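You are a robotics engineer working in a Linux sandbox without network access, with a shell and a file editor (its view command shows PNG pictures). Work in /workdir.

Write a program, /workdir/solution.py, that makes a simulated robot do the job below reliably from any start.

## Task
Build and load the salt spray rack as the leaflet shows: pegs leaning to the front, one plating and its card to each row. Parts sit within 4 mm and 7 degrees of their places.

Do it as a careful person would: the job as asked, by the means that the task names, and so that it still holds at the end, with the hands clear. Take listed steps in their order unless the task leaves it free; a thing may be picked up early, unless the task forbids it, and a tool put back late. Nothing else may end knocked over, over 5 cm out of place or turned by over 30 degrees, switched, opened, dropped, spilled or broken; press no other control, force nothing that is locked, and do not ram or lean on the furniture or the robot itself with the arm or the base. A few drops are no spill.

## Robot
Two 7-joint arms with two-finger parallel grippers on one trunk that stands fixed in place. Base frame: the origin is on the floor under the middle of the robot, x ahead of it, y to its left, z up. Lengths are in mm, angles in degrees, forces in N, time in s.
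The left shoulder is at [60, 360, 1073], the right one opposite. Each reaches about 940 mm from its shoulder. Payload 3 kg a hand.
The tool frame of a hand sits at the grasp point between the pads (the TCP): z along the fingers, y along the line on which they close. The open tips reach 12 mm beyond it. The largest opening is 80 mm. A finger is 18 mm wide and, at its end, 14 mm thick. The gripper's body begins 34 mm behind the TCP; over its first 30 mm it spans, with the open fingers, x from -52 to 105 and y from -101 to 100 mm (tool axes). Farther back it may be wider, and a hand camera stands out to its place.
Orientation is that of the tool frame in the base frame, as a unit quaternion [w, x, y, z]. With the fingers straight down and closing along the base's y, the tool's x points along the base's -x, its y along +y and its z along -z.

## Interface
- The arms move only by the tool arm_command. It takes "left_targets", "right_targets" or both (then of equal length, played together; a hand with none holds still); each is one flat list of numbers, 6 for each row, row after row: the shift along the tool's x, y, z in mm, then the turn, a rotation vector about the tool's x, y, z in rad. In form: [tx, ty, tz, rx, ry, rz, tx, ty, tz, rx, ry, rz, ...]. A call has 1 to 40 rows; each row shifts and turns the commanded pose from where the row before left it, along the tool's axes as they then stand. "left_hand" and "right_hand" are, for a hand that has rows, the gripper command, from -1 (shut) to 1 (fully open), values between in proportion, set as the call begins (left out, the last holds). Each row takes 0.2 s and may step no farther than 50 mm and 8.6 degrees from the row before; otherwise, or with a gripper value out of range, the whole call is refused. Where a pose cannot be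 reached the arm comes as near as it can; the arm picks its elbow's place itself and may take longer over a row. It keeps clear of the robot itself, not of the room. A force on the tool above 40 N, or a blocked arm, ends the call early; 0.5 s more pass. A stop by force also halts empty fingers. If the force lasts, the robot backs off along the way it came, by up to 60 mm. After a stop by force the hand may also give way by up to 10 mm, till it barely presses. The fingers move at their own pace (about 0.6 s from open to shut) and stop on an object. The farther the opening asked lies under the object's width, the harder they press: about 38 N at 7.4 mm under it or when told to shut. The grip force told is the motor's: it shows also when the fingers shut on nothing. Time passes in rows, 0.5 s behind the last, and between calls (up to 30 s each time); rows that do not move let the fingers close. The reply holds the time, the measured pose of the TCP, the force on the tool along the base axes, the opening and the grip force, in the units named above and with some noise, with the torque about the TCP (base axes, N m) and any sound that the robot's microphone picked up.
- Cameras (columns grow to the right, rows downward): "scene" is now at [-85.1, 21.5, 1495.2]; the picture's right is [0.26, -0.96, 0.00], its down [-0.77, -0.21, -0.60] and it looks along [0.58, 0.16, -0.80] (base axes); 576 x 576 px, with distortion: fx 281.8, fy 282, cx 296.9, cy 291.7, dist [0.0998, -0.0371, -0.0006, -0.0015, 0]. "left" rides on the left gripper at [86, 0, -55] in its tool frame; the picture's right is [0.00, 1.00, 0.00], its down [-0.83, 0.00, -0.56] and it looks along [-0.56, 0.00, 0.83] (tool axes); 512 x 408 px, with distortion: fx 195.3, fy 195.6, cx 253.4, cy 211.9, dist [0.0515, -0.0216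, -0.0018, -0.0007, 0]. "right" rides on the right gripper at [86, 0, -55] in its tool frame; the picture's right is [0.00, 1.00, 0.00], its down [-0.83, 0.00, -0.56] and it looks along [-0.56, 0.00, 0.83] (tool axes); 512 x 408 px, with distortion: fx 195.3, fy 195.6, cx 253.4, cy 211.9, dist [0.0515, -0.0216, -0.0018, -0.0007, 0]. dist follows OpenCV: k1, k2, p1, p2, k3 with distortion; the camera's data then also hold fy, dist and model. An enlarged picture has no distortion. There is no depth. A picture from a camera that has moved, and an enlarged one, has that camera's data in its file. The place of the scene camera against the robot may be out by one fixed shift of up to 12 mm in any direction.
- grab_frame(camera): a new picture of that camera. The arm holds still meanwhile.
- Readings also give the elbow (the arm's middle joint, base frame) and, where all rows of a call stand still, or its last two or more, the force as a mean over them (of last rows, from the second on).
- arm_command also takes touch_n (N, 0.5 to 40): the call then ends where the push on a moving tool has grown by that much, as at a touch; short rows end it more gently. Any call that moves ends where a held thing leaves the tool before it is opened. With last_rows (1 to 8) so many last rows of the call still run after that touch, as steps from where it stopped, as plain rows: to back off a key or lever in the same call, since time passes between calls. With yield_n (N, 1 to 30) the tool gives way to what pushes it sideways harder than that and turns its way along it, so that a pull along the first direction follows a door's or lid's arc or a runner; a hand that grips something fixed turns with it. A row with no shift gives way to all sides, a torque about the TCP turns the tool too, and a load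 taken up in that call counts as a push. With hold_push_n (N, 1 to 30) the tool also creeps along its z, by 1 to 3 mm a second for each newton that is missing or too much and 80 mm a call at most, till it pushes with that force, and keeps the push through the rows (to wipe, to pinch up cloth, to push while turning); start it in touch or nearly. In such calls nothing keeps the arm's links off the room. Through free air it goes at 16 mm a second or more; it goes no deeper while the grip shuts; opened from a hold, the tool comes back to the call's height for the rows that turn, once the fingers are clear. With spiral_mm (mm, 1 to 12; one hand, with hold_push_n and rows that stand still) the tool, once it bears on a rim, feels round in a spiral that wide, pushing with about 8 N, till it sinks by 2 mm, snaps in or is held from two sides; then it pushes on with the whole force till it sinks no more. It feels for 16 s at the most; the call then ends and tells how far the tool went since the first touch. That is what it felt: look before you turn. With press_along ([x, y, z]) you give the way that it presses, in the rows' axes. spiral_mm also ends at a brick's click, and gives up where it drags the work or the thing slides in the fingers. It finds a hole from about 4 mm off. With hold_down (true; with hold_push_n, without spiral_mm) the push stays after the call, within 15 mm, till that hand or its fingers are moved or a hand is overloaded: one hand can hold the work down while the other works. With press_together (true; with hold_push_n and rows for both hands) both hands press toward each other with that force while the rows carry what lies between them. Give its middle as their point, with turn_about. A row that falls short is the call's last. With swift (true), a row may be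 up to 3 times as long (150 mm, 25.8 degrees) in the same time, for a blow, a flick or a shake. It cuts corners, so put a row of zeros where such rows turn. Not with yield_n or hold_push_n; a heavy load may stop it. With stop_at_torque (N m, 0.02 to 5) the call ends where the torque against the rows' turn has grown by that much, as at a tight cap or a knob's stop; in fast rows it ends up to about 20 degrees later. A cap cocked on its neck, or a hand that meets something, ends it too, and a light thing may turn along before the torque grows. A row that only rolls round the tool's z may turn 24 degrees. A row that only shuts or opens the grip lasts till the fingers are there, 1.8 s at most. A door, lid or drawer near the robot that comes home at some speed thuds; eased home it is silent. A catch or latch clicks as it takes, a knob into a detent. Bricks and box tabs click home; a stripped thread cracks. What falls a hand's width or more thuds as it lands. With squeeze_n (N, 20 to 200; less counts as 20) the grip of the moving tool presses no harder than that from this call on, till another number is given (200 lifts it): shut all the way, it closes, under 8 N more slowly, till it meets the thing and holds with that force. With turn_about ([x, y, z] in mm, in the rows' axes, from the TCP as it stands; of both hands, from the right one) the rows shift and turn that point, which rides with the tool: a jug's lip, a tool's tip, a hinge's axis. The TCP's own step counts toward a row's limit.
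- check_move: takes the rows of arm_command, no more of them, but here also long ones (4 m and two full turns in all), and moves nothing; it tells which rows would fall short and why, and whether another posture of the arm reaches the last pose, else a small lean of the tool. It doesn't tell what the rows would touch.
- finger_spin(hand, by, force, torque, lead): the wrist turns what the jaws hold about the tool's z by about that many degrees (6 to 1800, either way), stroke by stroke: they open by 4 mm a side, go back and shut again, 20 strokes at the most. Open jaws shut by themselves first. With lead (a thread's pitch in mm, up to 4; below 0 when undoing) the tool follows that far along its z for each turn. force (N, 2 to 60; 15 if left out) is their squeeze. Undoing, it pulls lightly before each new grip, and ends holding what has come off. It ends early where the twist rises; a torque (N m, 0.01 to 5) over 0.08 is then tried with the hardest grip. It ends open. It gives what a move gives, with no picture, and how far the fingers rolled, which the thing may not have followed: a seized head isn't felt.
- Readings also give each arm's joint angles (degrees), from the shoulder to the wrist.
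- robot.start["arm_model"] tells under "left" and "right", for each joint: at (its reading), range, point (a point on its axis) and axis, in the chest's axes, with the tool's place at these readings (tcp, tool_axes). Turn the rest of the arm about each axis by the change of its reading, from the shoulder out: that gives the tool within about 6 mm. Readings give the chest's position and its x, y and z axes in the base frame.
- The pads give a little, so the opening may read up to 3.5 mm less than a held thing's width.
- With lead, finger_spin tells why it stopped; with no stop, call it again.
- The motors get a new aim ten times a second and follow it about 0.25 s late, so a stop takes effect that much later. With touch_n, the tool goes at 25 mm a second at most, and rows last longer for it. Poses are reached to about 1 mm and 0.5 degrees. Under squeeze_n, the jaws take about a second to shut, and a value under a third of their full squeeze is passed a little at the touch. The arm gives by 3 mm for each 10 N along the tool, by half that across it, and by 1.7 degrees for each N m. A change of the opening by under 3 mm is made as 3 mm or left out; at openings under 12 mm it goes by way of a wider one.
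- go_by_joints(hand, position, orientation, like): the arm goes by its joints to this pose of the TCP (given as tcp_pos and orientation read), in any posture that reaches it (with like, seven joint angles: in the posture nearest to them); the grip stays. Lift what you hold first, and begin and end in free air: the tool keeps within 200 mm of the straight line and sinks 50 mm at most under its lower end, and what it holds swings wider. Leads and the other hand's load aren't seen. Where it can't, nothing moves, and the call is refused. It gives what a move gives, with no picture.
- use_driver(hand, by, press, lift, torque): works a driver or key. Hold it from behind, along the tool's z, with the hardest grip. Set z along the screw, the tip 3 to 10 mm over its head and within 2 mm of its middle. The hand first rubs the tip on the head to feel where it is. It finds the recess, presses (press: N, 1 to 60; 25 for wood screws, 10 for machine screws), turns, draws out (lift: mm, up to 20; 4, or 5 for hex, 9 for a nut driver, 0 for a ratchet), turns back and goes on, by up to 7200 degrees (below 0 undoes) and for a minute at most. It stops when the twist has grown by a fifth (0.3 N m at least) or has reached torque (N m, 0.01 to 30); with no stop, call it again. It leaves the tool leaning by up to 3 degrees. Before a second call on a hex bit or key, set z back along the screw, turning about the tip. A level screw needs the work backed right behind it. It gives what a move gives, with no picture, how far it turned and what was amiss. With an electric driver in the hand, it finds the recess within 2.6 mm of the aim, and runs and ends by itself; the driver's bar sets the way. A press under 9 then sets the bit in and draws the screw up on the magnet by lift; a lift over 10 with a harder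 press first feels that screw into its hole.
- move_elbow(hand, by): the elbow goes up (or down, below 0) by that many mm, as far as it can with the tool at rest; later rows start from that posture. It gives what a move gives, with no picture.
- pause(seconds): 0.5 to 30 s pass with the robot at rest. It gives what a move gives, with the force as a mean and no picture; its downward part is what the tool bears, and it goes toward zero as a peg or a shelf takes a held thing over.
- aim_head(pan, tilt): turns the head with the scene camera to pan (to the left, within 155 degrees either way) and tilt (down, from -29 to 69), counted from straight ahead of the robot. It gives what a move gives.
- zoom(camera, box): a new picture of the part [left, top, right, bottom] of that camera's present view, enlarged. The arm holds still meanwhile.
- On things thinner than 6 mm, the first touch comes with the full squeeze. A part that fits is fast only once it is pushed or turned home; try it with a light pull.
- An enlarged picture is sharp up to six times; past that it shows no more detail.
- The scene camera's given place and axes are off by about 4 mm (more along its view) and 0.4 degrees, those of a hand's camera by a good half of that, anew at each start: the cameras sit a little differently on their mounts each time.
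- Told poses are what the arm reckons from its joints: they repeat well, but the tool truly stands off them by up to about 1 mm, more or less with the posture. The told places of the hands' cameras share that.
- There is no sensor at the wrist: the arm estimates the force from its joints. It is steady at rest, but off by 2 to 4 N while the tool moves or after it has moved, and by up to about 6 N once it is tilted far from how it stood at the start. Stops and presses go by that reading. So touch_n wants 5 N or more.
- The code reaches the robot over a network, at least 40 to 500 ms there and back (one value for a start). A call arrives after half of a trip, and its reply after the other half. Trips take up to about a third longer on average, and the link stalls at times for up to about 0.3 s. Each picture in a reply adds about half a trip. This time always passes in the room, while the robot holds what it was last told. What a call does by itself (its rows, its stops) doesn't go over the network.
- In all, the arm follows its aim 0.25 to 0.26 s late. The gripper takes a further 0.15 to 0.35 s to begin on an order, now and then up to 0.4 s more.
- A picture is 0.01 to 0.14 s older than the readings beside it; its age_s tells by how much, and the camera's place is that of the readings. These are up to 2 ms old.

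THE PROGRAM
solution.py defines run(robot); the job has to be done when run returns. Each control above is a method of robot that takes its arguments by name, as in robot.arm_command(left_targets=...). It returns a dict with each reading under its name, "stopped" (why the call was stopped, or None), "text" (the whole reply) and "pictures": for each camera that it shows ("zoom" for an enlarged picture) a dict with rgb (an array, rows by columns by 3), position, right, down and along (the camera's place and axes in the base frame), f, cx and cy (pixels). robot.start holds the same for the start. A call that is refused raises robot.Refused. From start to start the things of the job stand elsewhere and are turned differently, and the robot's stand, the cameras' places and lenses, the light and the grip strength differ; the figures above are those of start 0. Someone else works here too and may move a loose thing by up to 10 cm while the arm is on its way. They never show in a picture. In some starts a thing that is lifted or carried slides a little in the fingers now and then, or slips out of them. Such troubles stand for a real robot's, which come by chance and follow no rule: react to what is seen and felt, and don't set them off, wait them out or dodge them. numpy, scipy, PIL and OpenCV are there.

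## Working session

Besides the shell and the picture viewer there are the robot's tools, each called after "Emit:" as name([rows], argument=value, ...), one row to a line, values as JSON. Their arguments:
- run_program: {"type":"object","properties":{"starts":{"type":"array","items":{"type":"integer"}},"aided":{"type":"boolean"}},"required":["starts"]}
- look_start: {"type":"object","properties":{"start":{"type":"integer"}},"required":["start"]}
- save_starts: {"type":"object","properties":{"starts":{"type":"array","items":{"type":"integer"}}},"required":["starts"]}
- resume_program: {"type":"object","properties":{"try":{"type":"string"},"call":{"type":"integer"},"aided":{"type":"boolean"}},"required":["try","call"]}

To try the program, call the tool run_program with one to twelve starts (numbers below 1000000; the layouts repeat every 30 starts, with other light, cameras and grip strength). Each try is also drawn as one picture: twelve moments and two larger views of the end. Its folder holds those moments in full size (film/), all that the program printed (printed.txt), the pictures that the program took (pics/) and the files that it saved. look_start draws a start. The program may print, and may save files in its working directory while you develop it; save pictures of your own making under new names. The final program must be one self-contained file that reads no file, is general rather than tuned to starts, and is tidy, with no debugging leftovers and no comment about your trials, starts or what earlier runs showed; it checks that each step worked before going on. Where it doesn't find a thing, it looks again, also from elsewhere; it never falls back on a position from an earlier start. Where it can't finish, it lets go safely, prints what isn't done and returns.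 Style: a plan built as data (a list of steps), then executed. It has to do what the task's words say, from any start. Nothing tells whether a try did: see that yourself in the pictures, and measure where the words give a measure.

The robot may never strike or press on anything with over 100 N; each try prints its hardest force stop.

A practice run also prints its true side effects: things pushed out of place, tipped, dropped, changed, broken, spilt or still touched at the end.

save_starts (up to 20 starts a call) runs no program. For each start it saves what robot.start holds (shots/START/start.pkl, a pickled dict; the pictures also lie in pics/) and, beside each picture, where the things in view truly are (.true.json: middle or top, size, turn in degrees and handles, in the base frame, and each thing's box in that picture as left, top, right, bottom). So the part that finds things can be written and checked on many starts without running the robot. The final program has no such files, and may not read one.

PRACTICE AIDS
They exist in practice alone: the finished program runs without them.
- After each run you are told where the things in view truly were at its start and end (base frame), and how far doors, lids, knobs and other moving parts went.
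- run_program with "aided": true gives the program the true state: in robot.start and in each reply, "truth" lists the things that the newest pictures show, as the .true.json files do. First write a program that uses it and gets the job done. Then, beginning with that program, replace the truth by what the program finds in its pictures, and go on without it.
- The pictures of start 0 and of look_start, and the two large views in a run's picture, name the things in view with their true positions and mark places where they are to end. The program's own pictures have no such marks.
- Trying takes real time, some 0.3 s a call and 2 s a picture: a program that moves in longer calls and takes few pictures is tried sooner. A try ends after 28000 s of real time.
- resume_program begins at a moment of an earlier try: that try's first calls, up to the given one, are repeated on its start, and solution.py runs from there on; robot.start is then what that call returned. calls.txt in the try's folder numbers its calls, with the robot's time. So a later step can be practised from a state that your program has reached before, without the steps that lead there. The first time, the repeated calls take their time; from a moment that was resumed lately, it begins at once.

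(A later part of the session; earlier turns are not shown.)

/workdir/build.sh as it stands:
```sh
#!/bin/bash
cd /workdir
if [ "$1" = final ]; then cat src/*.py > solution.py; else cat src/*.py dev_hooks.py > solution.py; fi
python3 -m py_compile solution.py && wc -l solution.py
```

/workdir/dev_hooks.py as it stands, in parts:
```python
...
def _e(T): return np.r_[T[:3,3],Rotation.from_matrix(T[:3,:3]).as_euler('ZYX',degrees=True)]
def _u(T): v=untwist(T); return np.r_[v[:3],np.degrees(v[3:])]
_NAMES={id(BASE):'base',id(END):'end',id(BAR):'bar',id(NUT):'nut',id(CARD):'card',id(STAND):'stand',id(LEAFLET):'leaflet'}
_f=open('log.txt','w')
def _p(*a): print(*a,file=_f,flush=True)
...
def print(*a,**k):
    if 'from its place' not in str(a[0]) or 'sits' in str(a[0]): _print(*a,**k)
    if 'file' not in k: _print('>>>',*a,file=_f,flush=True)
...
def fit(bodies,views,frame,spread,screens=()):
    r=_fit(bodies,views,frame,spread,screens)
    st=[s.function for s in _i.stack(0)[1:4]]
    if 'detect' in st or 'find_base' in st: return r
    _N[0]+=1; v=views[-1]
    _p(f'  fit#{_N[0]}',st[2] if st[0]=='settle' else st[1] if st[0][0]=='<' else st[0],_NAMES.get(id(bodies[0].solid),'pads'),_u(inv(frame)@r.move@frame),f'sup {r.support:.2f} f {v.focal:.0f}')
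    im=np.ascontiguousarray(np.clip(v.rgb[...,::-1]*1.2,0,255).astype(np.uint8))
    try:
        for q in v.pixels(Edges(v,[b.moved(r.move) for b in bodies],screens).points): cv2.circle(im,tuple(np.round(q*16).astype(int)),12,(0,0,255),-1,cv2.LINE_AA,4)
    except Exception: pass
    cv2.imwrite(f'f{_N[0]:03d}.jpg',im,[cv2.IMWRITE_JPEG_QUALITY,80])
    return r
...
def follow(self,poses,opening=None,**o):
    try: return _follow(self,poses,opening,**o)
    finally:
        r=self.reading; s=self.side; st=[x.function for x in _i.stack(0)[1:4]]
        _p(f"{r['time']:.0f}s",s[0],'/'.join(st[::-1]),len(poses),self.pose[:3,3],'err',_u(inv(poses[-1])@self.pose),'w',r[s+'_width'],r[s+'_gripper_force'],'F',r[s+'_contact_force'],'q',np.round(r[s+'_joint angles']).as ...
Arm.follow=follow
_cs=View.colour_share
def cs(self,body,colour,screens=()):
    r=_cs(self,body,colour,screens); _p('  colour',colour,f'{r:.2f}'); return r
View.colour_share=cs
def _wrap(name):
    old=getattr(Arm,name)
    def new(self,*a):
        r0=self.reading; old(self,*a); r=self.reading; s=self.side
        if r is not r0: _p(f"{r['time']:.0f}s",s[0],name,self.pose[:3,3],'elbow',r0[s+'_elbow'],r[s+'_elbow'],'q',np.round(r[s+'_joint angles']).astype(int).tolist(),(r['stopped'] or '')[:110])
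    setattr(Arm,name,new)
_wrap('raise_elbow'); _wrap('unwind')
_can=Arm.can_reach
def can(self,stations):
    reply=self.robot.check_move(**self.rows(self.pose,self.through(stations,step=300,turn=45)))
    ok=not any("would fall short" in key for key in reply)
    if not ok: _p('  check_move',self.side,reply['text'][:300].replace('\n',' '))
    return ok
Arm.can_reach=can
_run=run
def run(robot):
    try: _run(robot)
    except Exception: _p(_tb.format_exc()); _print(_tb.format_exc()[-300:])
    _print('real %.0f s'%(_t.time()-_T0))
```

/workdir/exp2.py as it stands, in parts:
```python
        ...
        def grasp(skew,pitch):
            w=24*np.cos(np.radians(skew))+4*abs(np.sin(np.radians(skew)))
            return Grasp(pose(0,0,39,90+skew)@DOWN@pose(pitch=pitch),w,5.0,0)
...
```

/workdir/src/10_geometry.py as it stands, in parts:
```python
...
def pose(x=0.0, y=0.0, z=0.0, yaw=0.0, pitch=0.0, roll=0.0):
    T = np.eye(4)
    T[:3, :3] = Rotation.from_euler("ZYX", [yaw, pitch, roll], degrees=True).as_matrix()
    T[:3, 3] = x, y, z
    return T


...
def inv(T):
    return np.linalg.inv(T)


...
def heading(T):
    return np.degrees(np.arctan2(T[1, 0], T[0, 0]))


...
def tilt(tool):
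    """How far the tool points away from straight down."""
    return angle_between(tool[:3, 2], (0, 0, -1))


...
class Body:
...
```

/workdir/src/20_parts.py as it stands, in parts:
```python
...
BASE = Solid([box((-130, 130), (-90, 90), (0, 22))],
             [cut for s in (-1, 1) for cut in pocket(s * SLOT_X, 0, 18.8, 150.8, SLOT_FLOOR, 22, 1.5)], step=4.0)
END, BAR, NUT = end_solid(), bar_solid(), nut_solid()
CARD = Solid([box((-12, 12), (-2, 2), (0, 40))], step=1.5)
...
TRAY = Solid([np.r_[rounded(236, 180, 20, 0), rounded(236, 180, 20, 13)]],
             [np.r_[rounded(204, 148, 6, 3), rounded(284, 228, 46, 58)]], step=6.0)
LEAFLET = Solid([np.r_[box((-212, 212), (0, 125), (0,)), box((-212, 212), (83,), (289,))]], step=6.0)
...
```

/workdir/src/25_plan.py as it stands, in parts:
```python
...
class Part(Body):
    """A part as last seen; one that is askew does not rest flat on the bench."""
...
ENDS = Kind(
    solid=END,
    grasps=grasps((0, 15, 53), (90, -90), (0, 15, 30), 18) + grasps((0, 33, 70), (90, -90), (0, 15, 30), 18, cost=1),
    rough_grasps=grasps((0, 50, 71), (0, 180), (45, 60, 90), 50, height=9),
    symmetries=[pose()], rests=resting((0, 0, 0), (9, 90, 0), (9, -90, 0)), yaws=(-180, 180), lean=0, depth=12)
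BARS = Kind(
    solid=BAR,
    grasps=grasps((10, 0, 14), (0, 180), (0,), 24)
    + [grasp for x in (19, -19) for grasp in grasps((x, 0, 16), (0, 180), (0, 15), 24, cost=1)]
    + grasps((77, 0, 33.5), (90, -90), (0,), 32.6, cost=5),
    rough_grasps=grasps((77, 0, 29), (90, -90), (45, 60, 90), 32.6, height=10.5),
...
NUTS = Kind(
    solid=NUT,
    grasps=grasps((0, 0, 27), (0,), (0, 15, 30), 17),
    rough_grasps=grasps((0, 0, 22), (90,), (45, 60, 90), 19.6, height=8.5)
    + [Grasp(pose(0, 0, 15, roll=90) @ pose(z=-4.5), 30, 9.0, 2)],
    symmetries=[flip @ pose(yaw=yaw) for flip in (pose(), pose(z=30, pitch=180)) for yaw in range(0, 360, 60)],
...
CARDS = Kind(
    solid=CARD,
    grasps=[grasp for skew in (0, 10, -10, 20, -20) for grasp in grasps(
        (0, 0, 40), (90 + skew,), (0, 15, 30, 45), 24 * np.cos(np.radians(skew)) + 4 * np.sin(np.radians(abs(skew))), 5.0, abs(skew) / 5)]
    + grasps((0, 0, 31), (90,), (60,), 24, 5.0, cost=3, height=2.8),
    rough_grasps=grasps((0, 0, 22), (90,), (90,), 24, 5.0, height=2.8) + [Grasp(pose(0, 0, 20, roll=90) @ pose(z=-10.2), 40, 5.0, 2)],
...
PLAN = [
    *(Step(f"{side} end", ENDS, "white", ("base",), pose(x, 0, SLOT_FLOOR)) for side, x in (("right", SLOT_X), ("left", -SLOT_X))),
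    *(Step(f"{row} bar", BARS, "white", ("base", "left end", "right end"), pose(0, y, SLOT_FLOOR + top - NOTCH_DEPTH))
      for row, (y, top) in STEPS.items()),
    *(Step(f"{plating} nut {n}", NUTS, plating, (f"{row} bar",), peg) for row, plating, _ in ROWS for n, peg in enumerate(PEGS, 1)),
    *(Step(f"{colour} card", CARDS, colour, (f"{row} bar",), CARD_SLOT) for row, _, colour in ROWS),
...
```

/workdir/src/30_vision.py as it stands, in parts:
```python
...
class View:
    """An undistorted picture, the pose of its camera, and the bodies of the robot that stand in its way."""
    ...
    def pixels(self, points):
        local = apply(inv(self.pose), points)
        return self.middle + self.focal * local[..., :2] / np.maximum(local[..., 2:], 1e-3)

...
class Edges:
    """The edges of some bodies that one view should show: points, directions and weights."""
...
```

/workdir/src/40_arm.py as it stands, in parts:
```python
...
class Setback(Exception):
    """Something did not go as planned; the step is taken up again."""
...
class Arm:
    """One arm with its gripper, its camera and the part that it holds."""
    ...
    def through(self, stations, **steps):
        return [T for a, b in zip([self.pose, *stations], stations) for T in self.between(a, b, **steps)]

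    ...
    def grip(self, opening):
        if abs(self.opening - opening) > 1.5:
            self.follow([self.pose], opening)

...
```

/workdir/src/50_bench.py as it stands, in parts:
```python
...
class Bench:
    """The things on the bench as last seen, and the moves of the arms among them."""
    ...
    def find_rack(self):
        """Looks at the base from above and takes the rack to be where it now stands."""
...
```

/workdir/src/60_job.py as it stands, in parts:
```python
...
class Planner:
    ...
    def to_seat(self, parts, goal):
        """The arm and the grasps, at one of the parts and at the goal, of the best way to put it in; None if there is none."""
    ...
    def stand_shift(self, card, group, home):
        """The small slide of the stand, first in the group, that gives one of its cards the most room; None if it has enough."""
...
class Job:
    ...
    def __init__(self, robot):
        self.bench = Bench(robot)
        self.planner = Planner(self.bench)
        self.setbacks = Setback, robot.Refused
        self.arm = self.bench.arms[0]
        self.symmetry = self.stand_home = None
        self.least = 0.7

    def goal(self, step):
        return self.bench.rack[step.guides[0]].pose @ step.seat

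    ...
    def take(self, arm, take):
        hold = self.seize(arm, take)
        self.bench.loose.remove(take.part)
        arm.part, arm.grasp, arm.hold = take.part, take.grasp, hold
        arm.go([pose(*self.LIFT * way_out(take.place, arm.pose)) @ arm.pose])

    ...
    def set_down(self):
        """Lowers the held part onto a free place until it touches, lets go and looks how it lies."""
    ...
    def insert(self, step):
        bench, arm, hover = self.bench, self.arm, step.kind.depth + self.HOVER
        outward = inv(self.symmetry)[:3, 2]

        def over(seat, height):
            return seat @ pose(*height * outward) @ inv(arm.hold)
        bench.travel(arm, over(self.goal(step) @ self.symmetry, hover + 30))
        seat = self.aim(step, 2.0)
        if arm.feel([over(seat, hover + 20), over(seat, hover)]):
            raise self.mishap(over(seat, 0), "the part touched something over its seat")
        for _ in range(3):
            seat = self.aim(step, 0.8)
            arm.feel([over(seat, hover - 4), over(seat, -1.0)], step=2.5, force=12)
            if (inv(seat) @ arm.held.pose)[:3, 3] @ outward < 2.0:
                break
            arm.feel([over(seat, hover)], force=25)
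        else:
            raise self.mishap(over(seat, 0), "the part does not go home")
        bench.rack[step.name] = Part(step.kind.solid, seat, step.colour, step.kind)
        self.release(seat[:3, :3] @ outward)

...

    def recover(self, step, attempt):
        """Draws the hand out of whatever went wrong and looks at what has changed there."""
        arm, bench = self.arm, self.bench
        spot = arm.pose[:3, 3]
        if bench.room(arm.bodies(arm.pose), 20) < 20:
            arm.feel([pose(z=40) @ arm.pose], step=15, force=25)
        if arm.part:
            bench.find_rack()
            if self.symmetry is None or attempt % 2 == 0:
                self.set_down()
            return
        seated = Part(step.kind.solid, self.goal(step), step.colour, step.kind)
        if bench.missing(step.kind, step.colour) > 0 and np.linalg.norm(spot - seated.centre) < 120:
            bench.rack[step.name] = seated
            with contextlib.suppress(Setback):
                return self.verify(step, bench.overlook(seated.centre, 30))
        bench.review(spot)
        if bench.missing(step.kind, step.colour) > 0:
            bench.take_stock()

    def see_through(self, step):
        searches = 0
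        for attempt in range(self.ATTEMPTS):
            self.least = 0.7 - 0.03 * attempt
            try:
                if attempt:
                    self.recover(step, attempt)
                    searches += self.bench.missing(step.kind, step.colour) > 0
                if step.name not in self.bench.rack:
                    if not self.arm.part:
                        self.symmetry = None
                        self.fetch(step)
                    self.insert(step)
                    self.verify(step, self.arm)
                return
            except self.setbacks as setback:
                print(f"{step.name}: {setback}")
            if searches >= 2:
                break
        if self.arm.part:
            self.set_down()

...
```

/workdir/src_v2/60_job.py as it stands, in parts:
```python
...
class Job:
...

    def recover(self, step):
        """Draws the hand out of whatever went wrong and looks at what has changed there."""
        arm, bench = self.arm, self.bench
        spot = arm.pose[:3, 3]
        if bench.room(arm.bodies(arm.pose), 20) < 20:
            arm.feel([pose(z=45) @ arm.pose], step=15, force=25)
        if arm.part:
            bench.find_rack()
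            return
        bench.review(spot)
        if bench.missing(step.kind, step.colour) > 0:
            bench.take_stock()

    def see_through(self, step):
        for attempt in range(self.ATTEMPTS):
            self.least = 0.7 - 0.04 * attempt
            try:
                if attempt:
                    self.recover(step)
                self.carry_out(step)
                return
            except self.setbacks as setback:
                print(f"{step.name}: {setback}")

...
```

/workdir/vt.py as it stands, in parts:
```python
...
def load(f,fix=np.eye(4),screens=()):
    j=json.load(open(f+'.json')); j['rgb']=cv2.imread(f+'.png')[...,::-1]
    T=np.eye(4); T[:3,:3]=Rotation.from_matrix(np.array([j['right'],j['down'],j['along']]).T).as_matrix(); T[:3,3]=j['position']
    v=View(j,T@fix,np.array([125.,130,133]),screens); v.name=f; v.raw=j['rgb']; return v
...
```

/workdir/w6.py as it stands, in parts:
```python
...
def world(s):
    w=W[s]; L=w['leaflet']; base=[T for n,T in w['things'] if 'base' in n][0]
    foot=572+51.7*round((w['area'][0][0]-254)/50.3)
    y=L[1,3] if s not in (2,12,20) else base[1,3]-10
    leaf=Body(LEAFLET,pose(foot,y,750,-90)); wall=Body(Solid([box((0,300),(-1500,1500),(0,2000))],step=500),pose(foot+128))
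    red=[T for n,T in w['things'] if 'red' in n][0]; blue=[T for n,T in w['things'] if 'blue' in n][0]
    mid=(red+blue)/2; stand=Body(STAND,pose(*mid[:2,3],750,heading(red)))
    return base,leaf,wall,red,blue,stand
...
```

```bash
cd /workdir && python3 - <<'E'
def sub(f,a,b,n=1):
    s=open(f).read(); assert a in s,(f,a); open(f,'w').write(s.replace(a,b,n))
J='src/60_job.py'
sub(J,'Part(step.kind.solid, seat, step.colour, step.kind)','Part(step.kind.solid, self.goal(step) @ self.symmetry, step.colour, step.kind)')
sub(J,'''        self.least = 0.7

''','''        self.least, self.fumbles = 0.7, 0

''')
sub(J,'''        arm.part, arm.grasp, arm.hold = take.part, take.grasp, hold
''','''        arm.part, arm.grasp, arm.hold, self.fumbles = take.part, take.grasp, hold, 0
''')
sub(J,'''            bench.find_rack()
            if self.symmetry is None or attempt % 2 == 0:
                self.set_down()
            return
''','''            self.fumbles += 1
            return self.set_down() if self.symmetry is None or self.fumbles > 2 else bench.find_rack()
''')
sub(J,'def recover(self, step, attempt):','def recover(self, step):')
sub(J,'self.recover(step, attempt)','self.recover(step)')
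H='dev_hooks.py'
s=open(H).read()
s=s.replace("id(LEAFLET):'leaflet'}","id(LEAFLET):'leaflet',id(TRAY):'tray'}")
s=s.replace("if 'detect' in st or 'find_base' in st: return r","if 'detect' in st or 'find_base' in st or 'hunt' in st: return r")
s=s.replace("_cs=View.colour_share\ndef cs(self,body,colour,screens=()):\n    r=_cs(self,body,colour,screens); _p('  colour',colour,f'{r:.2f}'); return r\nView.colour_share=cs\n",
'''_cs=View.colour_share
def cs(self,body,colour,screens=()):
    r=_cs(self,body,colour,screens)
    if _i.stack(0)[1].function in('confirm','measure'): _p('  colour',colour,f'{r:.2f}')
    return r
View.colour_share=cs
import pickle as _pk
_TRUTH=[None]
def _dump(o):
    class P(_pk.Pickler):
        def persistent_id(self,x):
            if isinstance(x,(Solid,Kind)):
                for k,v in globals().items():
                    if v is x: return k
        def reducer_override(self,x):
            if isinstance(x,(Solid,Body,View)): return dict,((('_class',type(x).__name__),*((k,v.astype(np.float16) if k=='rgb' else {} if k=='likenesses' else v) for k,v in x.__dict__.items())),)
            return NotImplemented
    with open(f'h{_N[0]:03d}.pkl','wb') as f: P(f).dump(o)
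_hunt=hunt
def hunt(views,area,kind,colour,count,known):
    t=_t.time(); r=_hunt(views,area,kind,colour,count,known); _N[0]+=1
    _p(f'  hunt#{_N[0]}',_NAMES.get(id(kind.solid)),colour,[f'{q:.2f}{"A" if b.askew else ""}{np.r_[b.centre,_e(b.pose)[3:]]}' for q,b in r],f'{_t.time()-t:.1f}s')
    word={'white':'bar' if kind is BARS else 'end'}.get(colour,colour)
    tr=[(x['centre'],x['yaw'],x['tilt']) for x in _TRUTH[0] or [] if word in x['name'] and not any(np.linalg.norm(k.centre-x['centre'])<6 for k in known)]
    if tr: _p('    truth',tr)
    ims=[]
    for v in views:
        im=np.ascontiguousarray(np.clip(v.rgb[...,::-1]*1.2,0,255).astype(np.uint8))
        for q,b in r:
            for u in v.pixels(Edges(v,[b],known).points): cv2.circle(im,tuple(np.round(u*16).astype(int)),9,(0,0,255),-1,cv2.LINE_AA,4)
        ims.append(im)
    cv2.imwrite(f'f{_N[0]:03d}.jpg',np.hstack(ims),[cv2.IMWRITE_JPEG_QUALITY,85]); _dump((views,area,kind,colour,count,known,tr))
    return r
def _timed(cls,name,show):
    old=getattr(cls,name)
    def new(self,*a):
        t=_t.time(); r=old(self,*a); _p('  ',name,show(r) if r is not None else None,f'{_t.time()-t:.1f}s'); return r
    setattr(cls,name,new)
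_R=lambda r:f'{_e(r.tool)} tilt {tilt(r.tool):.0f} w {r.grasp.width:.1f} cramp {r.cramp:.1f}'
_timed(Planner,'to_seat',lambda r:f'{r[0].side} {_R(r[1])} -> {_R(r[2])}'); _timed(Planner,'to_take',lambda r:f'{r[0].side} {_R(r[1])}')
_timed(Planner,'to_bench',_R); _timed(Planner,'stand_shift',_e)
_cheap=cheapest
def cheapest(o,e,c):
    r=_cheap(o,e,c)
    if c>1: _p('   costs',np.array([x[0] for x in r[:5]]))
    return r
''')
s=s.replace("        r=self.reading; s=self.side; st=[x.function for x in _i.stack(0)[1:4]]\n","        r=self.reading; s=self.side; st=[x.function for x in _i.stack(0)[1:4]]\n")
s=s.replace('''_run=run
def run(robot):
''','''_run=run
def run(robot):
    if 'truth' in robot.start:
        z=robot.zoom
        class W:
            def __getattr__(s,k): return getattr(R0,k)
            def zoom(s,**k):
                r=z(**k); _TRUTH[0]=r.get('truth',_TRUTH[0]); return r
        R0=robot; robot=W()
''')
open(H,'w').write(s)
open('drop_hooks.py','w').write('''
# ======== practice drops
_PROB={id(END):.5,id(BAR):.4,id(NUT):.2,id(CARD):.5}; _RNG=[None]; _LAST=[None]
_go=Arm.go
def go(self,stations):
    if _RNG[0] is None: _RNG[0]=np.random.default_rng(int(self.robot.start['left_tcp_pos'][0]*10))
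    g=_RNG[0]; st=[x.function for x in _i.stack(0)[1:3]]
    if self.part and st[0]=='take':
        _LAST[0]=None
        if not getattr(Arm,'_done',{}).get((id(self.part.solid),self.part.colour,len(_J[0].bench.rack))) and g.random()<_PROB[id(self.part.solid)]:
            Arm._done={**getattr(Arm,'_done',{}),(id(self.part.solid),self.part.colour,len(_J[0].bench.rack)):1}
            if g.random()<.6:
                _go(self,stations); big=self.part.solid.size>100
                T=self.pose@pose(pitch=g.uniform(-1,1)*(8 if big else 25),roll=g.choice([-1,1])*g.uniform(8,14))
                if self.part.solid is END and (T@self.hold@pose(z=50))[0,3]<(T@self.hold)[0,3]: T=self.pose@inv(inv(self.pose)@T)
                self.part=None; self.follow(self.through([pose(z=10)@T])); self.grip(self.opening+25); _p('   DROP lift')
                raise Setback('practice drop')
            _LAST[0]=g.uniform(.15,.8)
    if self.part and st[0]=='travel' and _LAST[0]:
        P=self.through(stations,step=20); k=max(1,int(len(P)*_LAST[0])); _LAST[0]=None
        self.follow(P[:k]); self.part=None; self.follow(P[k:k+4] or [self.pose],self.opening+25); _p('   DROP carry')
        raise Setback('practice drop')
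    _go(self,stations)
Arm.go=go
_J=[None]; _ji=Job.__init__
def ji(self,r): _ji(self,r); _J[0]=self
Job.__init__=ji
''')
E
cat > off.py <<'E'
# offline planner check on modelled layouts
import sys,time,pickle
__name__='x'
exec(open('w6.py').read())
exec(''.join(open(f).read() for f in sorted(glob.glob('src/[456]*.py'))))
class Fake:
    Refused=KeyError
    def __init__(s,n): s.start=pickle.load(open(f'shots/{n}/start.pkl','rb'))
Arm.can_reach=lambda s,st:True
Bench.call_on=lambda s,a:None
for s in map(int,sys.argv[1:]):
    base,leaf,wall,red,blue,stand=world(s); j=Job(Fake(s)); b=j.bench
    b.fixtures=dict(leaflet=leaf,wall=wall,stand=stand); b.rack['base']=Body(BASE,base); b.area=W[s]['area']; b.bare=lambda p:np.full(len(np.atleast_2d(p)),50.)
    nuts=[T for n,T in W[s]['things'] if 'nut' in n]; gold=[T for n,T in W[s]['things'] if 'gold' in n]; sil=[T for n,T in W[s]['things'] if 'silver' in n]
    c=np.mean([T[:3,3] for T in nuts],0); yaw=heading(nuts[0])+90; T=pose(*c[:2],750,yaw)@pose(18.75,0); b.fixtures['tray']=Body(TRAY,T,'white')
    for n,P in W[s]['things']:
        if 'end' in n: b.loose.append(Part(END,P@pose(yaw=0),'white',ENDS))
        if 'bar' in n: b.loose.append(Part(BAR,P,'white',BARS))
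        if 'nut' in n: b.loose.append(Part(NUT,P,n.split()[0],NUTS))
    for x,y in ((75,50),(75,-50),(-25,0),(-75,0)): b.loose.append(Part(NUT,T@pose(x,y,3,30),'black',NUTS))
    for col,x in (('red',-50),('green',0),('blue',50)): b.loose.append(Part(CARD,stand.pose@pose(x,0,5),col,CARDS))
    out=[]; t0=time.time(); _c=cheapest; last=[0]
    def cheapest(o,e,c):
        r=_c(o,e,c)
        if c>1: last[0]=r[0][0]
        return r
    for step in PLAN:
        parts=[p for p in b.loose if p.kind is step.kind and p.colour==step.colour]; note=''
        if step.kind is CARDS:
            group=[stand]+[p for p in b.loose if p.kind is CARDS]; j.stand_home=stand.pose if j.stand_home is None else j.stand_home
            m=j.planner.stand_shift(parts[0],group,j.stand_home)
            if m is not None:
                for g in group: g.pose=m@g.pose
                note='S%.0f,%.0f,%.0f'%(*(stand.pose-j.stand_home)[:2,3],heading(stand.pose)-heading(j.stand_home))
        ch=j.planner.to_seat(parts,j.goal(step))
        if ch:
            a,tk,put=ch; b.loose.remove(tk.part); out.append(f'{a.side[0]}{last[0]:.0f}'+('L' if tk.grasp.width>32 else '')+(f't{tilt(tk.tool):.0f}' if tilt(tk.tool)>20 else '')+note)
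        else: b.loose.remove(parts[0]); out.append(f'X{last[0]:.0f}'+note)
        b.rack[step.name]=Part(step.kind.solid,j.goal(step),step.colour,step.kind)
    cheapest=_c
    print(s,*out,'%.0fs'%(time.time()-t0),flush=True)
E
./build.sh; python3 -c "
import json,glob
print([(x['name'],x['size'],x['yaw']) for x in json.load(open('shots/0/pics/000_scene.true.json'))['things']][:5])"; (python3 off.py $(seq 0 14) > o1.txt 2>&1 & python3 off.py $(seq 15 29) > o2.txt 2>&1; wait); cat o1.txt o2.txt
```

```text
1618 solution.py
[('grey rack base', [260.0, 180.0, 22.0], -86.0), ('stepped rack end', [18.0, 150.0, 80.0], 5.0), ('stepped rack end', [18.0, 150.0, 80.0], 6.0), ('peg bar', [236.0, 24.0, 36.0], 1.0), ('silver test nut', [20.0, 17.0, 30.0], -95.0)]
0 l8 r11 l7 l9 l14L l8 l8 l9 l8 l8 l9 l9 l9 l9 l10 l9 l9 r13 l11 r12 10s
1 l7 l11 l8 l11 l15L l8 l8 l9 l12 l9 l9 l9 l9 l9 l8 l8 l9 r19t30S-12,-24,0 l15S-35,-12,18 r14 15s
2 r8 r12t30 l7 l8 l14L l8 l8 l8 l8 l8 l8 l8 l8 l8 l8 l8 l9 r16 l11S-24,-24,0 r12 11s
3 l7 l8 l7 l8 l14L l8 l8 l8 r9 l8 l9 l9 r9 l8 l8 l7 l8 r15 r14S-35,-0,18 r12 14s
4 r7 l10 l8 l15L l15L l8 l9 l9 l9 l8 l8 l9 l9 l8 l8 l8 l9 r13 r12S-24,-24,0 r12 12s
5 r7 r12 l8 l14L l19L l7 l7 l8 l8 l7 l9 l8 l8 r9 r9 r9 l9 r12S-0,-24,0 l13S-35,-12,18 r11 16s
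6 r7 r9 l8 l15L l16 l8 l8 l8 r8 l9 l8 r9 r8 l9 l8 l8 r8 r12 r12 r11 10s
7 r8 l21 l7 l9 l12 l8 l8 l8 l8 l7 l9 l9 l8 l10 r10 r9 r9 l12 l10 l12 10s
8 r7 r14t30 l10 l14L l39L l8 l7 l8 l8 l7 l9 l9 l8 r10 r9 r9 r9 r12 l13S-0,-0,18 r16t30 11s
9 r7 l30 l7 l8 X237 l8 l7 l8 l8 l7 r9 r9 r8 r10 r9 r8 r9 r11 l14 r11 10s
10 r7 l9 l15 l15L l35 l8 l8 r8 r8 r9 r9 r8 r8 l8 l8 l8 r8 r12 r14 r11 9s
11 l7 l8 l6 l8 l15L l7 l8 l9 r9 l8 l8 l8 l8 l7 l7 l7 l8 r16 r12 r15 9s
12 r8 l12 l8 l8 l9 l8 l8 l8 l8 l8 l8 l9 l9 l9 l10 r9 r9 l14 l14 r12 10s
13 r7 l10 l7 l8 l15L l8 l8 l8 l8 l8 l8 l8 l8 l8 l8 l8 l8 r16 l13 r12 9s
14 l7 l12 l7 l8 l15L l8 l8 l8 r11 l8 l9 l8 l9 l8 l8 l8 l8 r15 r12 r12 8s
15 r8 l15 l7 l8 X74 l7 l7 l8 l8 l7 l8 l8 l8 l8 l10 r9 r9 l11 l10 l11 10s
16 r7 l8 l8 l9 l7 l8 l8 l8 r9 l8 l8 l8 r8 l8 l8 l8 r8 r14 r13S-12,-0,9 r11 10s
17 l7 r10 l7 l8 l9 l7 l8 l7 r9 l7 l7 l7 l7 l7 l7 l7 l8 r12 l11 r12 11s
18 r7 l9 l8 l9 X126 l8 l8 l9 r9 l9 l9 r9 r8 l9 l8 l8 r8 r12 r11 r11 10s
19 l8 l9 l7 l10 l15L l8 l8 l9 r9 l9 l9 l9 l9 l8 l8 l8 l9 r12 l10 r12 9s
20 l6 l10 l7 l14L l20L l8 l8 l8 r9 l8 l8 l8 l8 l8 l7 l7 l8 r12 r15 r12 10s
21 l7 l12 l7 l15L l15L l8 l8 l8 l8 l8 l8 l8 l8 l8 l8 l8 l8 r16 l13S-35,0,18 r11 14s
22 l7 r10 l7 l8 l9 l7 l8 l8 l8 l7 l8 l8 l8 l8 l8 l8 l8 r17 l15t30 r15 10s
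23 l7 r8 l7 l17L l31 l7 l8 l7 l8 l8 l7 l7 l7 l7 l7 l7 l8 r14 l12S-24,-12,18 r11 14s
24 l7 l9 l7 l8 l18L l7 l7 l8 r9 l8 l8 l8 l8 l8 l8 l8 l8 r13 r11 r14 9s
25 l7 r9 l7 l9 l7 l7 l7 l7 l8 l7 l8 l8 l8 l8 l8 l7 l8 r12 r17t30S-24,0,18 r11 15s
26 r7 l9 l10 l14L l14L l8 l9 l8 r8 l9 l9 r9 r8 l8 l8 l8 r8 r12S-12,-12,0 r13S-24,-24,18 r14 13s
27 l7 l9 l7 l8 l17L l8 l8 l8 l11 l8 l8 l8 l8 l8 l7 l7 l8 r16t30 r15S-35,0,9 r12 11s
28 l7 r10 l7 l8 X47 l8 l7 l8 l8 l7 l8 l8 l8 l9 l9 l9 l8 r15 l12S-24,-12,18 r16 11s
29 l6 l10 l7 l14L l14L l7 l7 l7 l7 l7 l7 l8 l7 l7 l7 l7 l8 r12 r11 r11 9s
```

```bash
cd /workdir && ls && wc -l src/*.py && cat src/10_geometry.py src/20_parts.py src/25_plan.py
```

```text
__pycache__
body.py
build.sh
cam0.py
col.py
dev_hooks.py
devlib.py
drop_hooks.py
exp1.py
exp2.py
fg2.py
fg3.py
fg4.py
fg5.py
fitgeo.py
mont.py
o1.txt
o2.txt
off.py
pics
runs
shots
solution.py
src
src_v1
src_v2
start0
summ.py
t1.py
t2.py
t3.py
t4.py
t5.py
t6.py
vt.py
w2.py
w3.py
w4.py
w5.py
w6.py
w7.py
wall.py
worlds.pkl
  187 src/10_geometry.py
   82 src/20_parts.py
   97 src/25_plan.py
  295 src/30_vision.py
  177 src/40_arm.py
  253 src/50_bench.py
  416 src/60_job.py
 1507 total
"""Builds and loads the salt spray rack: two ends, three peg bars, twelve test nuts, three lot cards."""
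import contextlib
import functools
import itertools
from dataclasses import dataclass

import cv2
import numpy as np
from scipy import ndimage
from scipy.interpolate import RegularGridInterpolator
from scipy.spatial import ConvexHull
from scipy.spatial.transform import Rotation


# ---------------------------------------------------------------- poses (4 x 4, mm and degrees)

def pose(x=0.0, y=0.0, z=0.0, yaw=0.0, pitch=0.0, roll=0.0):
    T = np.eye(4)
    T[:3, :3] = Rotation.from_euler("ZYX", [yaw, pitch, roll], degrees=True).as_matrix()
    T[:3, 3] = x, y, z
    return T


def twist(v):
    """The pose for a shift in mm and a rotation vector in rad."""
    T = np.eye(4)
    T[:3, :3] = Rotation.from_rotvec(v[3:]).as_matrix()
    T[:3, 3] = v[:3]
    return T


def untwist(T):
    return np.r_[T[:3, 3], Rotation.from_matrix(T[:3, :3]).as_rotvec()]


def inv(T):
    return np.linalg.inv(T)


def apply(T, points):
    return np.asarray(points, float) @ T[:3, :3].T + T[:3, 3]


def heading(T):
    return np.degrees(np.arctan2(T[1, 0], T[0, 0]))


def angle_between(a, b):
    return np.degrees(np.arctan2(np.linalg.norm(np.cross(a, b)), np.dot(a, b)))


def tilt(tool):
    """How far the tool points away from straight down."""
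    return angle_between(tool[:3, 2], (0, 0, -1))


def gap(A, B):
    """Distance and angle between two poses."""
    v = untwist(inv(A) @ B)
    return np.linalg.norm(v[:3]), np.degrees(np.linalg.norm(v[3:]))


def unit(v):
    return v / np.maximum(np.linalg.norm(v, axis=-1, keepdims=True), 1e-12)


# ---------------------------------------------------------------- solids

def box(x, y, z):
    return np.array(list(itertools.product(x, y, z)), float)


def ring(radius, z, sides=20):
    a = np.arange(sides) * 2 * np.pi / sides
    return np.c_[radius * np.cos(a), radius * np.sin(a), np.full(sides, z)]


def rounded(length, width, radius, z):
    x, y = length / 2 - radius, width / 2 - radius
    return np.vstack([ring(radius, z, 12) + corner for corner in box((-x, x), (-y, y), (0,))])


def pocket(x, y, length, width, floor, top, lead):
    """A rectangular recess with a chamfered mouth, as two cuts."""
    def section(grow, z):
        return box((x - length / 2 - grow, x + length / 2 + grow), (y - width / 2 - grow, y + width / 2 + grow), z)
    return [section(0, (floor, top)), np.r_[section(0, (top - lead,)), section(lead, (top + 0.01,))]]


class Solid:
    """Convex pieces joined together, less convex cuts; holds sample points along all their edges."""

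    def __init__(self, pieces, cuts=(), step=3.0):
        self.pieces = pieces
        self.corners = np.vstack(pieces)
        self.low, self.high = self.corners.min(0), self.corners.max(0)
        self.centre, self.size = (self.low + self.high) / 2, np.linalg.norm(self.high - self.low)
        self.is_cut = np.array([False] * len(pieces) + [True] * len(cuts))
        self.planes, samples = [], []
        for corners in [*pieces, *cuts]:
            hull = ConvexHull(corners)
            self.planes.append(np.unique(hull.equations.round(6), axis=0))
            for i, neighbours in enumerate(hull.neighbors):
                for k, j in enumerate(neighbours):
                    if i < j and hull.equations[i, :3] @ hull.equations[j, :3] < 0.9999:
                        a, b = corners[np.delete(hull.simplices[i], k)]
                        length = np.linalg.norm(b - a)
                        count = max(1, round(length / step))
                        share = min(1.0, length / count / step)
                        samples += [np.r_[a + (b - a) * (n + 0.5) / count, (b - a) / length, share] for n in range(count)]
        samples = np.array(samples)
        self.points, self.tangents, self.shares = samples[:, :3], samples[:, 3:6], samples[:, 6]

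    def cast(self, origin, rays):
        """Distance (inf for a miss) and surface normal where rays from one point first meet the solid."""
        rows = np.arange(len(rays))
        enter, leave, normals = [], [], []
        for planes, cut in zip(self.planes, self.is_cut):
            slope = rays @ planes[:, :3].T
            slope[np.abs(slope) < 1e-9] = 1e-9
            t = -(planes[:, :3] @ origin + planes[:, 3]) / slope
            near, far = np.where(slope < 0, t, -np.inf), np.where(slope > 0, t, np.inf)
            enter.append(near.max(1))
            leave.append(far.min(1))
            normals.append(-planes[far.argmin(1), :3] if cut else planes[near.argmax(1), :3])
        enter, leave = np.array(enter), np.array(leave)
        hits = np.where((enter < leave) & (leave > 0), np.where(self.is_cut[:, None], leave, enter), np.inf)
        within = (hits[:, None] + 0.02 > enter) & (hits[:, None] + 0.02 < leave)
        hits[~within[:, ~self.is_cut].any(1) | within[:, self.is_cut].any(1)] = np.inf
        first = hits.argmin(0)
        return hits[first, rows], np.array(normals)[first, rows]

    def edges_seen_from(self, eye):
        """Indices of the samples that lie on a visible crease or outline."""
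        offset = self.points - eye
        distance = np.linalg.norm(offset, axis=1)
        across = np.cross(unit(offset), self.tangents)
        sides = [self.cast(eye, unit(offset + s * 0.08 * unit(across))) for s in (1, -1)]
        (t1, n1), (t2, n2) = [(np.minimum(t, 1e6), n) for t, n in sides]
        here = np.minimum(np.abs(t1 - distance), np.abs(t2 - distance)) < 1.2
        crease = ((n1 * n2).sum(1) < 0.85) | (np.abs(t1 - t2) > 2.5)
        return np.flatnonzero(here & crease & (np.linalg.norm(across, axis=1) > 0.15))

    def distance(self, points, limit):
        """A lower bound on the distance to the nearest of the points (below 0 inside), at most limit."""
        near = points[((points > self.low - limit) & (points < self.high + limit)).all(1)]
        depth = np.array([(near @ planes[:, :3].T + planes[:, 3]).max(1) for planes in self.planes])
        return np.vstack([depth[~self.is_cut].min(0), -depth[self.is_cut]]).max(0).min(initial=limit)


@dataclass(eq=False)
class Body:
    solid: Solid
    pose: np.ndarray
    colour: str = ""

    @property
    def centre(self):
        return apply(self.pose, self.solid.centre)

    @property
    def corners(self):
        return apply(self.pose, self.solid.corners)

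    def moved(self, move):
        return Body(self.solid, move @ self.pose, self.colour)

    def surrounds(self, point, margin):
        local = apply(inv(self.pose), point)
        return (local > self.solid.low - margin).all() and (local < self.solid.high + margin).all()

    def hides(self, eye, points):
        """Which of the points this body hides from the eye."""
        local = inv(self.pose)
        eye, points = apply(local, eye), apply(local, points)
        if (np.minimum(eye, points.min(0)) > self.solid.high).any() or (np.maximum(eye, points.max(0)) < self.solid.low).any():
            return np.zeros(len(points), bool)
        return self.solid.cast(eye, unit(points - eye))[0] < np.linalg.norm(points - eye, axis=1) - 0.5

    def clearance(self, other, limit):
        """The gap between two bodies, at most limit."""
        relative = inv(self.pose) @ other.pose
        corners = apply(relative, other.solid.corners)
        if (corners.min(0) > self.solid.high + limit).any() or (corners.max(0) < self.solid.low - limit).any():
            return limit
        return min(self.solid.distance(apply(relative, other.solid.points), limit),
                   other.solid.distance(apply(inv(relative), self.solid.points), limit))


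# ---------------------------------------------------------------- the things, each with its origin under its middle

BENCH = 750.0
SLOT_X, SLOT_FLOOR = 105.0, 10.0
STEPS = {"front": (-50.0, 40.0), "middle": (0.0, 60.0), "back": (50.0, 80.0)}
NOTCH_DEPTH = 12.0
PEGS = [pose(x, 0, 16, roll=15) for x in (-76, -38, 0, 38)]
CARD_SLOT = pose(77, 0, 21)


def end_solid():
    pieces = []
    for y, top in STEPS.values():
        pieces.append(box((-9, 9), (y - 25, y + 25), (0, top - NOTCH_DEPTH)))
        for s in (-1, 1):
            pieces.append(np.r_[box((-9, 9), (y + s * 25, y + s * 7.4), (0, top - 1.5)),
                                box((-9, 9), (y + s * 25, y + s * 8.9), (top,))])
    return Solid(pieces, step=2.5)


def bar_solid():
    tenons = box((-118, 118), (-7, 7), (0.5, 12))
    beam = np.r_[box((-94.5, 94.5), (-12,), (0, 12.8)), box((-94.5, 94.5), (12,), (0, 19.2))]
    holder = box((60.7, 93.3), (-8, 8), (5, 34))
    peg = np.r_[ring(3.5, -2), ring(3.5, 17), ring(2, 20)]
    return Solid([tenons, beam, holder, *(apply(T, peg) for T in PEGS)],
                 pocket(CARD_SLOT[0, 3], 0, 24.6, 4.6, CARD_SLOT[2, 3], 34, 1.0), step=2.5)


def nut_solid():
    body = np.r_[ring(9.8, 1, 6), ring(9.8, 29, 6), ring(8.45, 0, 24), ring(8.45, 30, 24)]
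    bore = [np.r_[ring(4.5, -1), ring(4.5, 31)], np.r_[ring(4.5, 29.2), ring(5.25, 30.01)], np.r_[ring(4.5, 0.8), ring(5.25, -0.01)]]
    return Solid([body], bore, step=1.5)


@functools.cache
def hand_solid(opening, with_camera=True):
    """The gripper in its tool frame, with the wrist behind it."""
    pieces = [np.r_[box((-18, 18), (-95, 95), (-34,)), box((-22, 22), (-100, 100), (-43,)), box((-31, 31), (-102, 102), (-100,))],
              box((-52, -28), (-18, 18), (-80, -40)), np.r_[ring(50, -100, 12), ring(58, -330, 12)]]
    for s in (-1, 1):
        def finger(inner, outer, half_width, z):
            return box((-half_width, half_width), (s * (opening / 2 + inner), s * (opening / 2 + outer)), z)
        pieces += [finger(0, 14, 9, (-6.5, 12)), np.r_[finger(8, 14.5, 9, (-6.5,)), finger(16, 26, 10.5, (-22,))],
                   finger(10, 26, 10.5, (-34, -22))]
    if with_camera:
        pieces += [apply(pose(92.5, 0, -64.5, pitch=-34), box((-12, 12), (-14, 14), (-11, 11))),
                   np.r_[box((30,), (-6, 6), (-98, -86)), box((85,), (-6, 6), (-74, -62))]]
    return Solid(pieces, step=6.0)


BASE = Solid([box((-130, 130), (-90, 90), (0, 22))],
             [cut for s in (-1, 1) for cut in pocket(s * SLOT_X, 0, 18.8, 150.8, SLOT_FLOOR, 22, 1.5)], step=4.0)
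END, BAR, NUT = end_solid(), bar_solid(), nut_solid()
CARD = Solid([box((-12, 12), (-2, 2), (0, 40))], step=1.5)
STAND = Solid([box((-75, 75), (-17.7, 17.7), (0, 15.7))], [box((x - 13, x + 13), (-3, 3), (5, 16)) for x in (-50, 0, 50)])
TRAY = Solid([np.r_[rounded(236, 180, 20, 0), rounded(236, 180, 20, 13)]],
             [np.r_[rounded(204, 148, 6, 3), rounded(284, 228, 46, 58)]], step=6.0)
LEAFLET = Solid([np.r_[box((-212, 212), (0, 125), (0,)), box((-212, 212), (83,), (289,))]], step=6.0)
WALL = Solid([box((10, 300), (-1500, 1500), (0, 2000))], step=500)
TOP = Solid([box((100, 1500), (-1500, 1500), (-60, 0))], step=500)
SHOULDER = Solid([np.r_[ring(120, -350, 10), ring(120, 130, 10)]], step=60)
HEADROOM = Solid([np.r_[ring(115, 45, 12), ring(115, 200, 12)]], step=15)


class PadEdges:
    """The sharp edges of the finger pads as the hand's own camera sees them, at one opening."""
    opening = 24.0

    def __init__(self):
        lines = np.array([[(8.5, 1, 9.6), (8.5, 9, 9.6)], [(8.5, 9.46, 9.6), (8.5, 9.46, -5.9)],
                          [(8.5, 8.1, -5.9), (-8.55, 8.1, -5.8)], [(-8.55, 8, -5.8), (-8.55, 0.5, -5.8)],
                          [(-8.55, -0.13, -5.8), (-3.5, -0.13, -5.8)]]) + [0, self.opening / 2, 0]
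        lines = np.r_[lines, lines * [1, -1, 1]]
        self.points = np.vstack([np.linspace(a, b, 20)[2:-2] for a, b in lines])
        self.tangents = np.repeat(unit(lines[:, 1] - lines[:, 0]), 16, axis=0)
        self.shares = np.ones(len(self.points))

    def edges_seen_from(self, eye):
        return np.arange(len(self.points))


# ---------------------------------------------------------------- how parts are handled, and the plan

DOWN = pose(pitch=180)


@dataclass(eq=False)
class Grasp:
    """The tool's pose in the part's frame, the part's width there, how far under it the fingers close, and a cost."""
    pose: np.ndarray
    width: float
    pinch: float
    cost: float


def grasps(point, yaws, pitches, width, pinch=9.0, cost=0.0, height=None):
    """Grasps round a point, pitched either way. For a part on its side, with the point at that height, the
    fingers stay back so far that their tips just clear the bench."""
    found = []
    for yaw, pitch in itertools.product(yaws, sorted({*pitches, *(-p for p in pitches)})):
        slant = np.radians(90 - abs(pitch))
        back = 0 if height is None else 12 + (9 * np.sin(slant) + 1 - height) / np.cos(slant)
        found.append(Grasp(pose(*point, yaw) @ DOWN @ pose(pitch=pitch) @ pose(z=-back), width, pinch, cost))
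    return found


@dataclass(eq=False)
class Kind:
    """A sort of part."""
    solid: Solid
    grasps: list            # fit for putting it in
    rough_grasps: list      # fit only for moving it about
    symmetries: list        # turns that leave it the same
    rests: list             # its ways to lie, first as it is laid out
    yaws: tuple             # the headings that differ when it is laid out
    lean: float             # how far it may lean as it is stood on the bench; None if it cannot stand
    depth: float            # how deep it goes home


@dataclass(eq=False)
class Part(Body):
    """A part as last seen; one that is askew does not rest flat on the bench."""
    kind: Kind = None
    askew: bool = False


def resting(*heights_and_turns):
    return [pose(z=BENCH + height, pitch=pitch, roll=roll) for height, pitch, roll in heights_and_turns]


ENDS = Kind(
    solid=END,
    grasps=grasps((0, 15, 53), (90, -90), (0, 15, 30), 18) + grasps((0, 33, 70), (90, -90), (0, 15, 30), 18, cost=1),
    rough_grasps=grasps((0, 50, 71), (0, 180), (45, 60, 90), 50, height=9),
    symmetries=[pose()], rests=resting((0, 0, 0), (9, 90, 0), (9, -90, 0)), yaws=(-180, 180), lean=0, depth=12)
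BARS = Kind(
    solid=BAR,
    grasps=grasps((10, 0, 14), (0, 180), (0,), 24)
    + [grasp for x in (19, -19) for grasp in grasps((x, 0, 16), (0, 180), (0, 15), 24, cost=1)]
    + grasps((77, 0, 33.5), (90, -90), (0,), 32.6, cost=5),
    rough_grasps=grasps((77, 0, 29), (90, -90), (45, 60, 90), 32.6, height=10.5),
    symmetries=[pose()], rests=resting((0, 0, 0), (12, 0, 90), (12, 0, -90)), yaws=(-180, 180), lean=20, depth=12)
NUTS = Kind(
    solid=NUT,
    grasps=grasps((0, 0, 27), (0,), (0, 15, 30), 17),
    rough_grasps=grasps((0, 0, 22), (90,), (45, 60, 90), 19.6, height=8.5)
    + [Grasp(pose(0, 0, 15, roll=90) @ pose(z=-4.5), 30, 9.0, 2)],
    symmetries=[flip @ pose(yaw=yaw) for flip in (pose(), pose(z=30, pitch=180)) for yaw in range(0, 360, 60)],
    rests=resting((3, 0, 0), (10, 0, 90)), yaws=(0, 60), lean=12, depth=20)
CARDS = Kind(
    solid=CARD,
    grasps=[grasp for skew in (0, 10, -10, 20, -20) for grasp in grasps(
        (0, 0, 40), (90 + skew,), (0, 15, 30, 45), 24 * np.cos(np.radians(skew)) + 4 * np.sin(np.radians(abs(skew))), 5.0, abs(skew) / 5)]
    + grasps((0, 0, 31), (90,), (60,), 24, 5.0, cost=3, height=2.8),
    rough_grasps=grasps((0, 0, 22), (90,), (90,), 24, 5.0, height=2.8) + [Grasp(pose(0, 0, 20, roll=90) @ pose(z=-10.2), 40, 5.0, 2)],
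    symmetries=[pose(), pose(yaw=180)], rests=resting((5, 0, 0), (2, 0, -90)), yaws=(-180, 0), lean=None, depth=13)


@dataclass(eq=False)
class Step:
    """Puts a part at its seat in the frame of the first of the rack's parts that guide it."""
    name: str
    kind: Kind
    colour: str
    guides: tuple
    seat: np.ndarray


ROWS = (("back", "black", "green"), ("middle", "gold", "red"), ("front", "silver", "blue"))
PLAN = [
    *(Step(f"{side} end", ENDS, "white", ("base",), pose(x, 0, SLOT_FLOOR)) for side, x in (("right", SLOT_X), ("left", -SLOT_X))),
    *(Step(f"{row} bar", BARS, "white", ("base", "left end", "right end"), pose(0, y, SLOT_FLOOR + top - NOTCH_DEPTH))
      for row, (y, top) in STEPS.items()),
    *(Step(f"{plating} nut {n}", NUTS, plating, (f"{row} bar",), peg) for row, plating, _ in ROWS for n, peg in enumerate(PEGS, 1)),
    *(Step(f"{colour} card", CARDS, colour, (f"{row} bar",), CARD_SLOT) for row, _, colour in ROWS),
]
```

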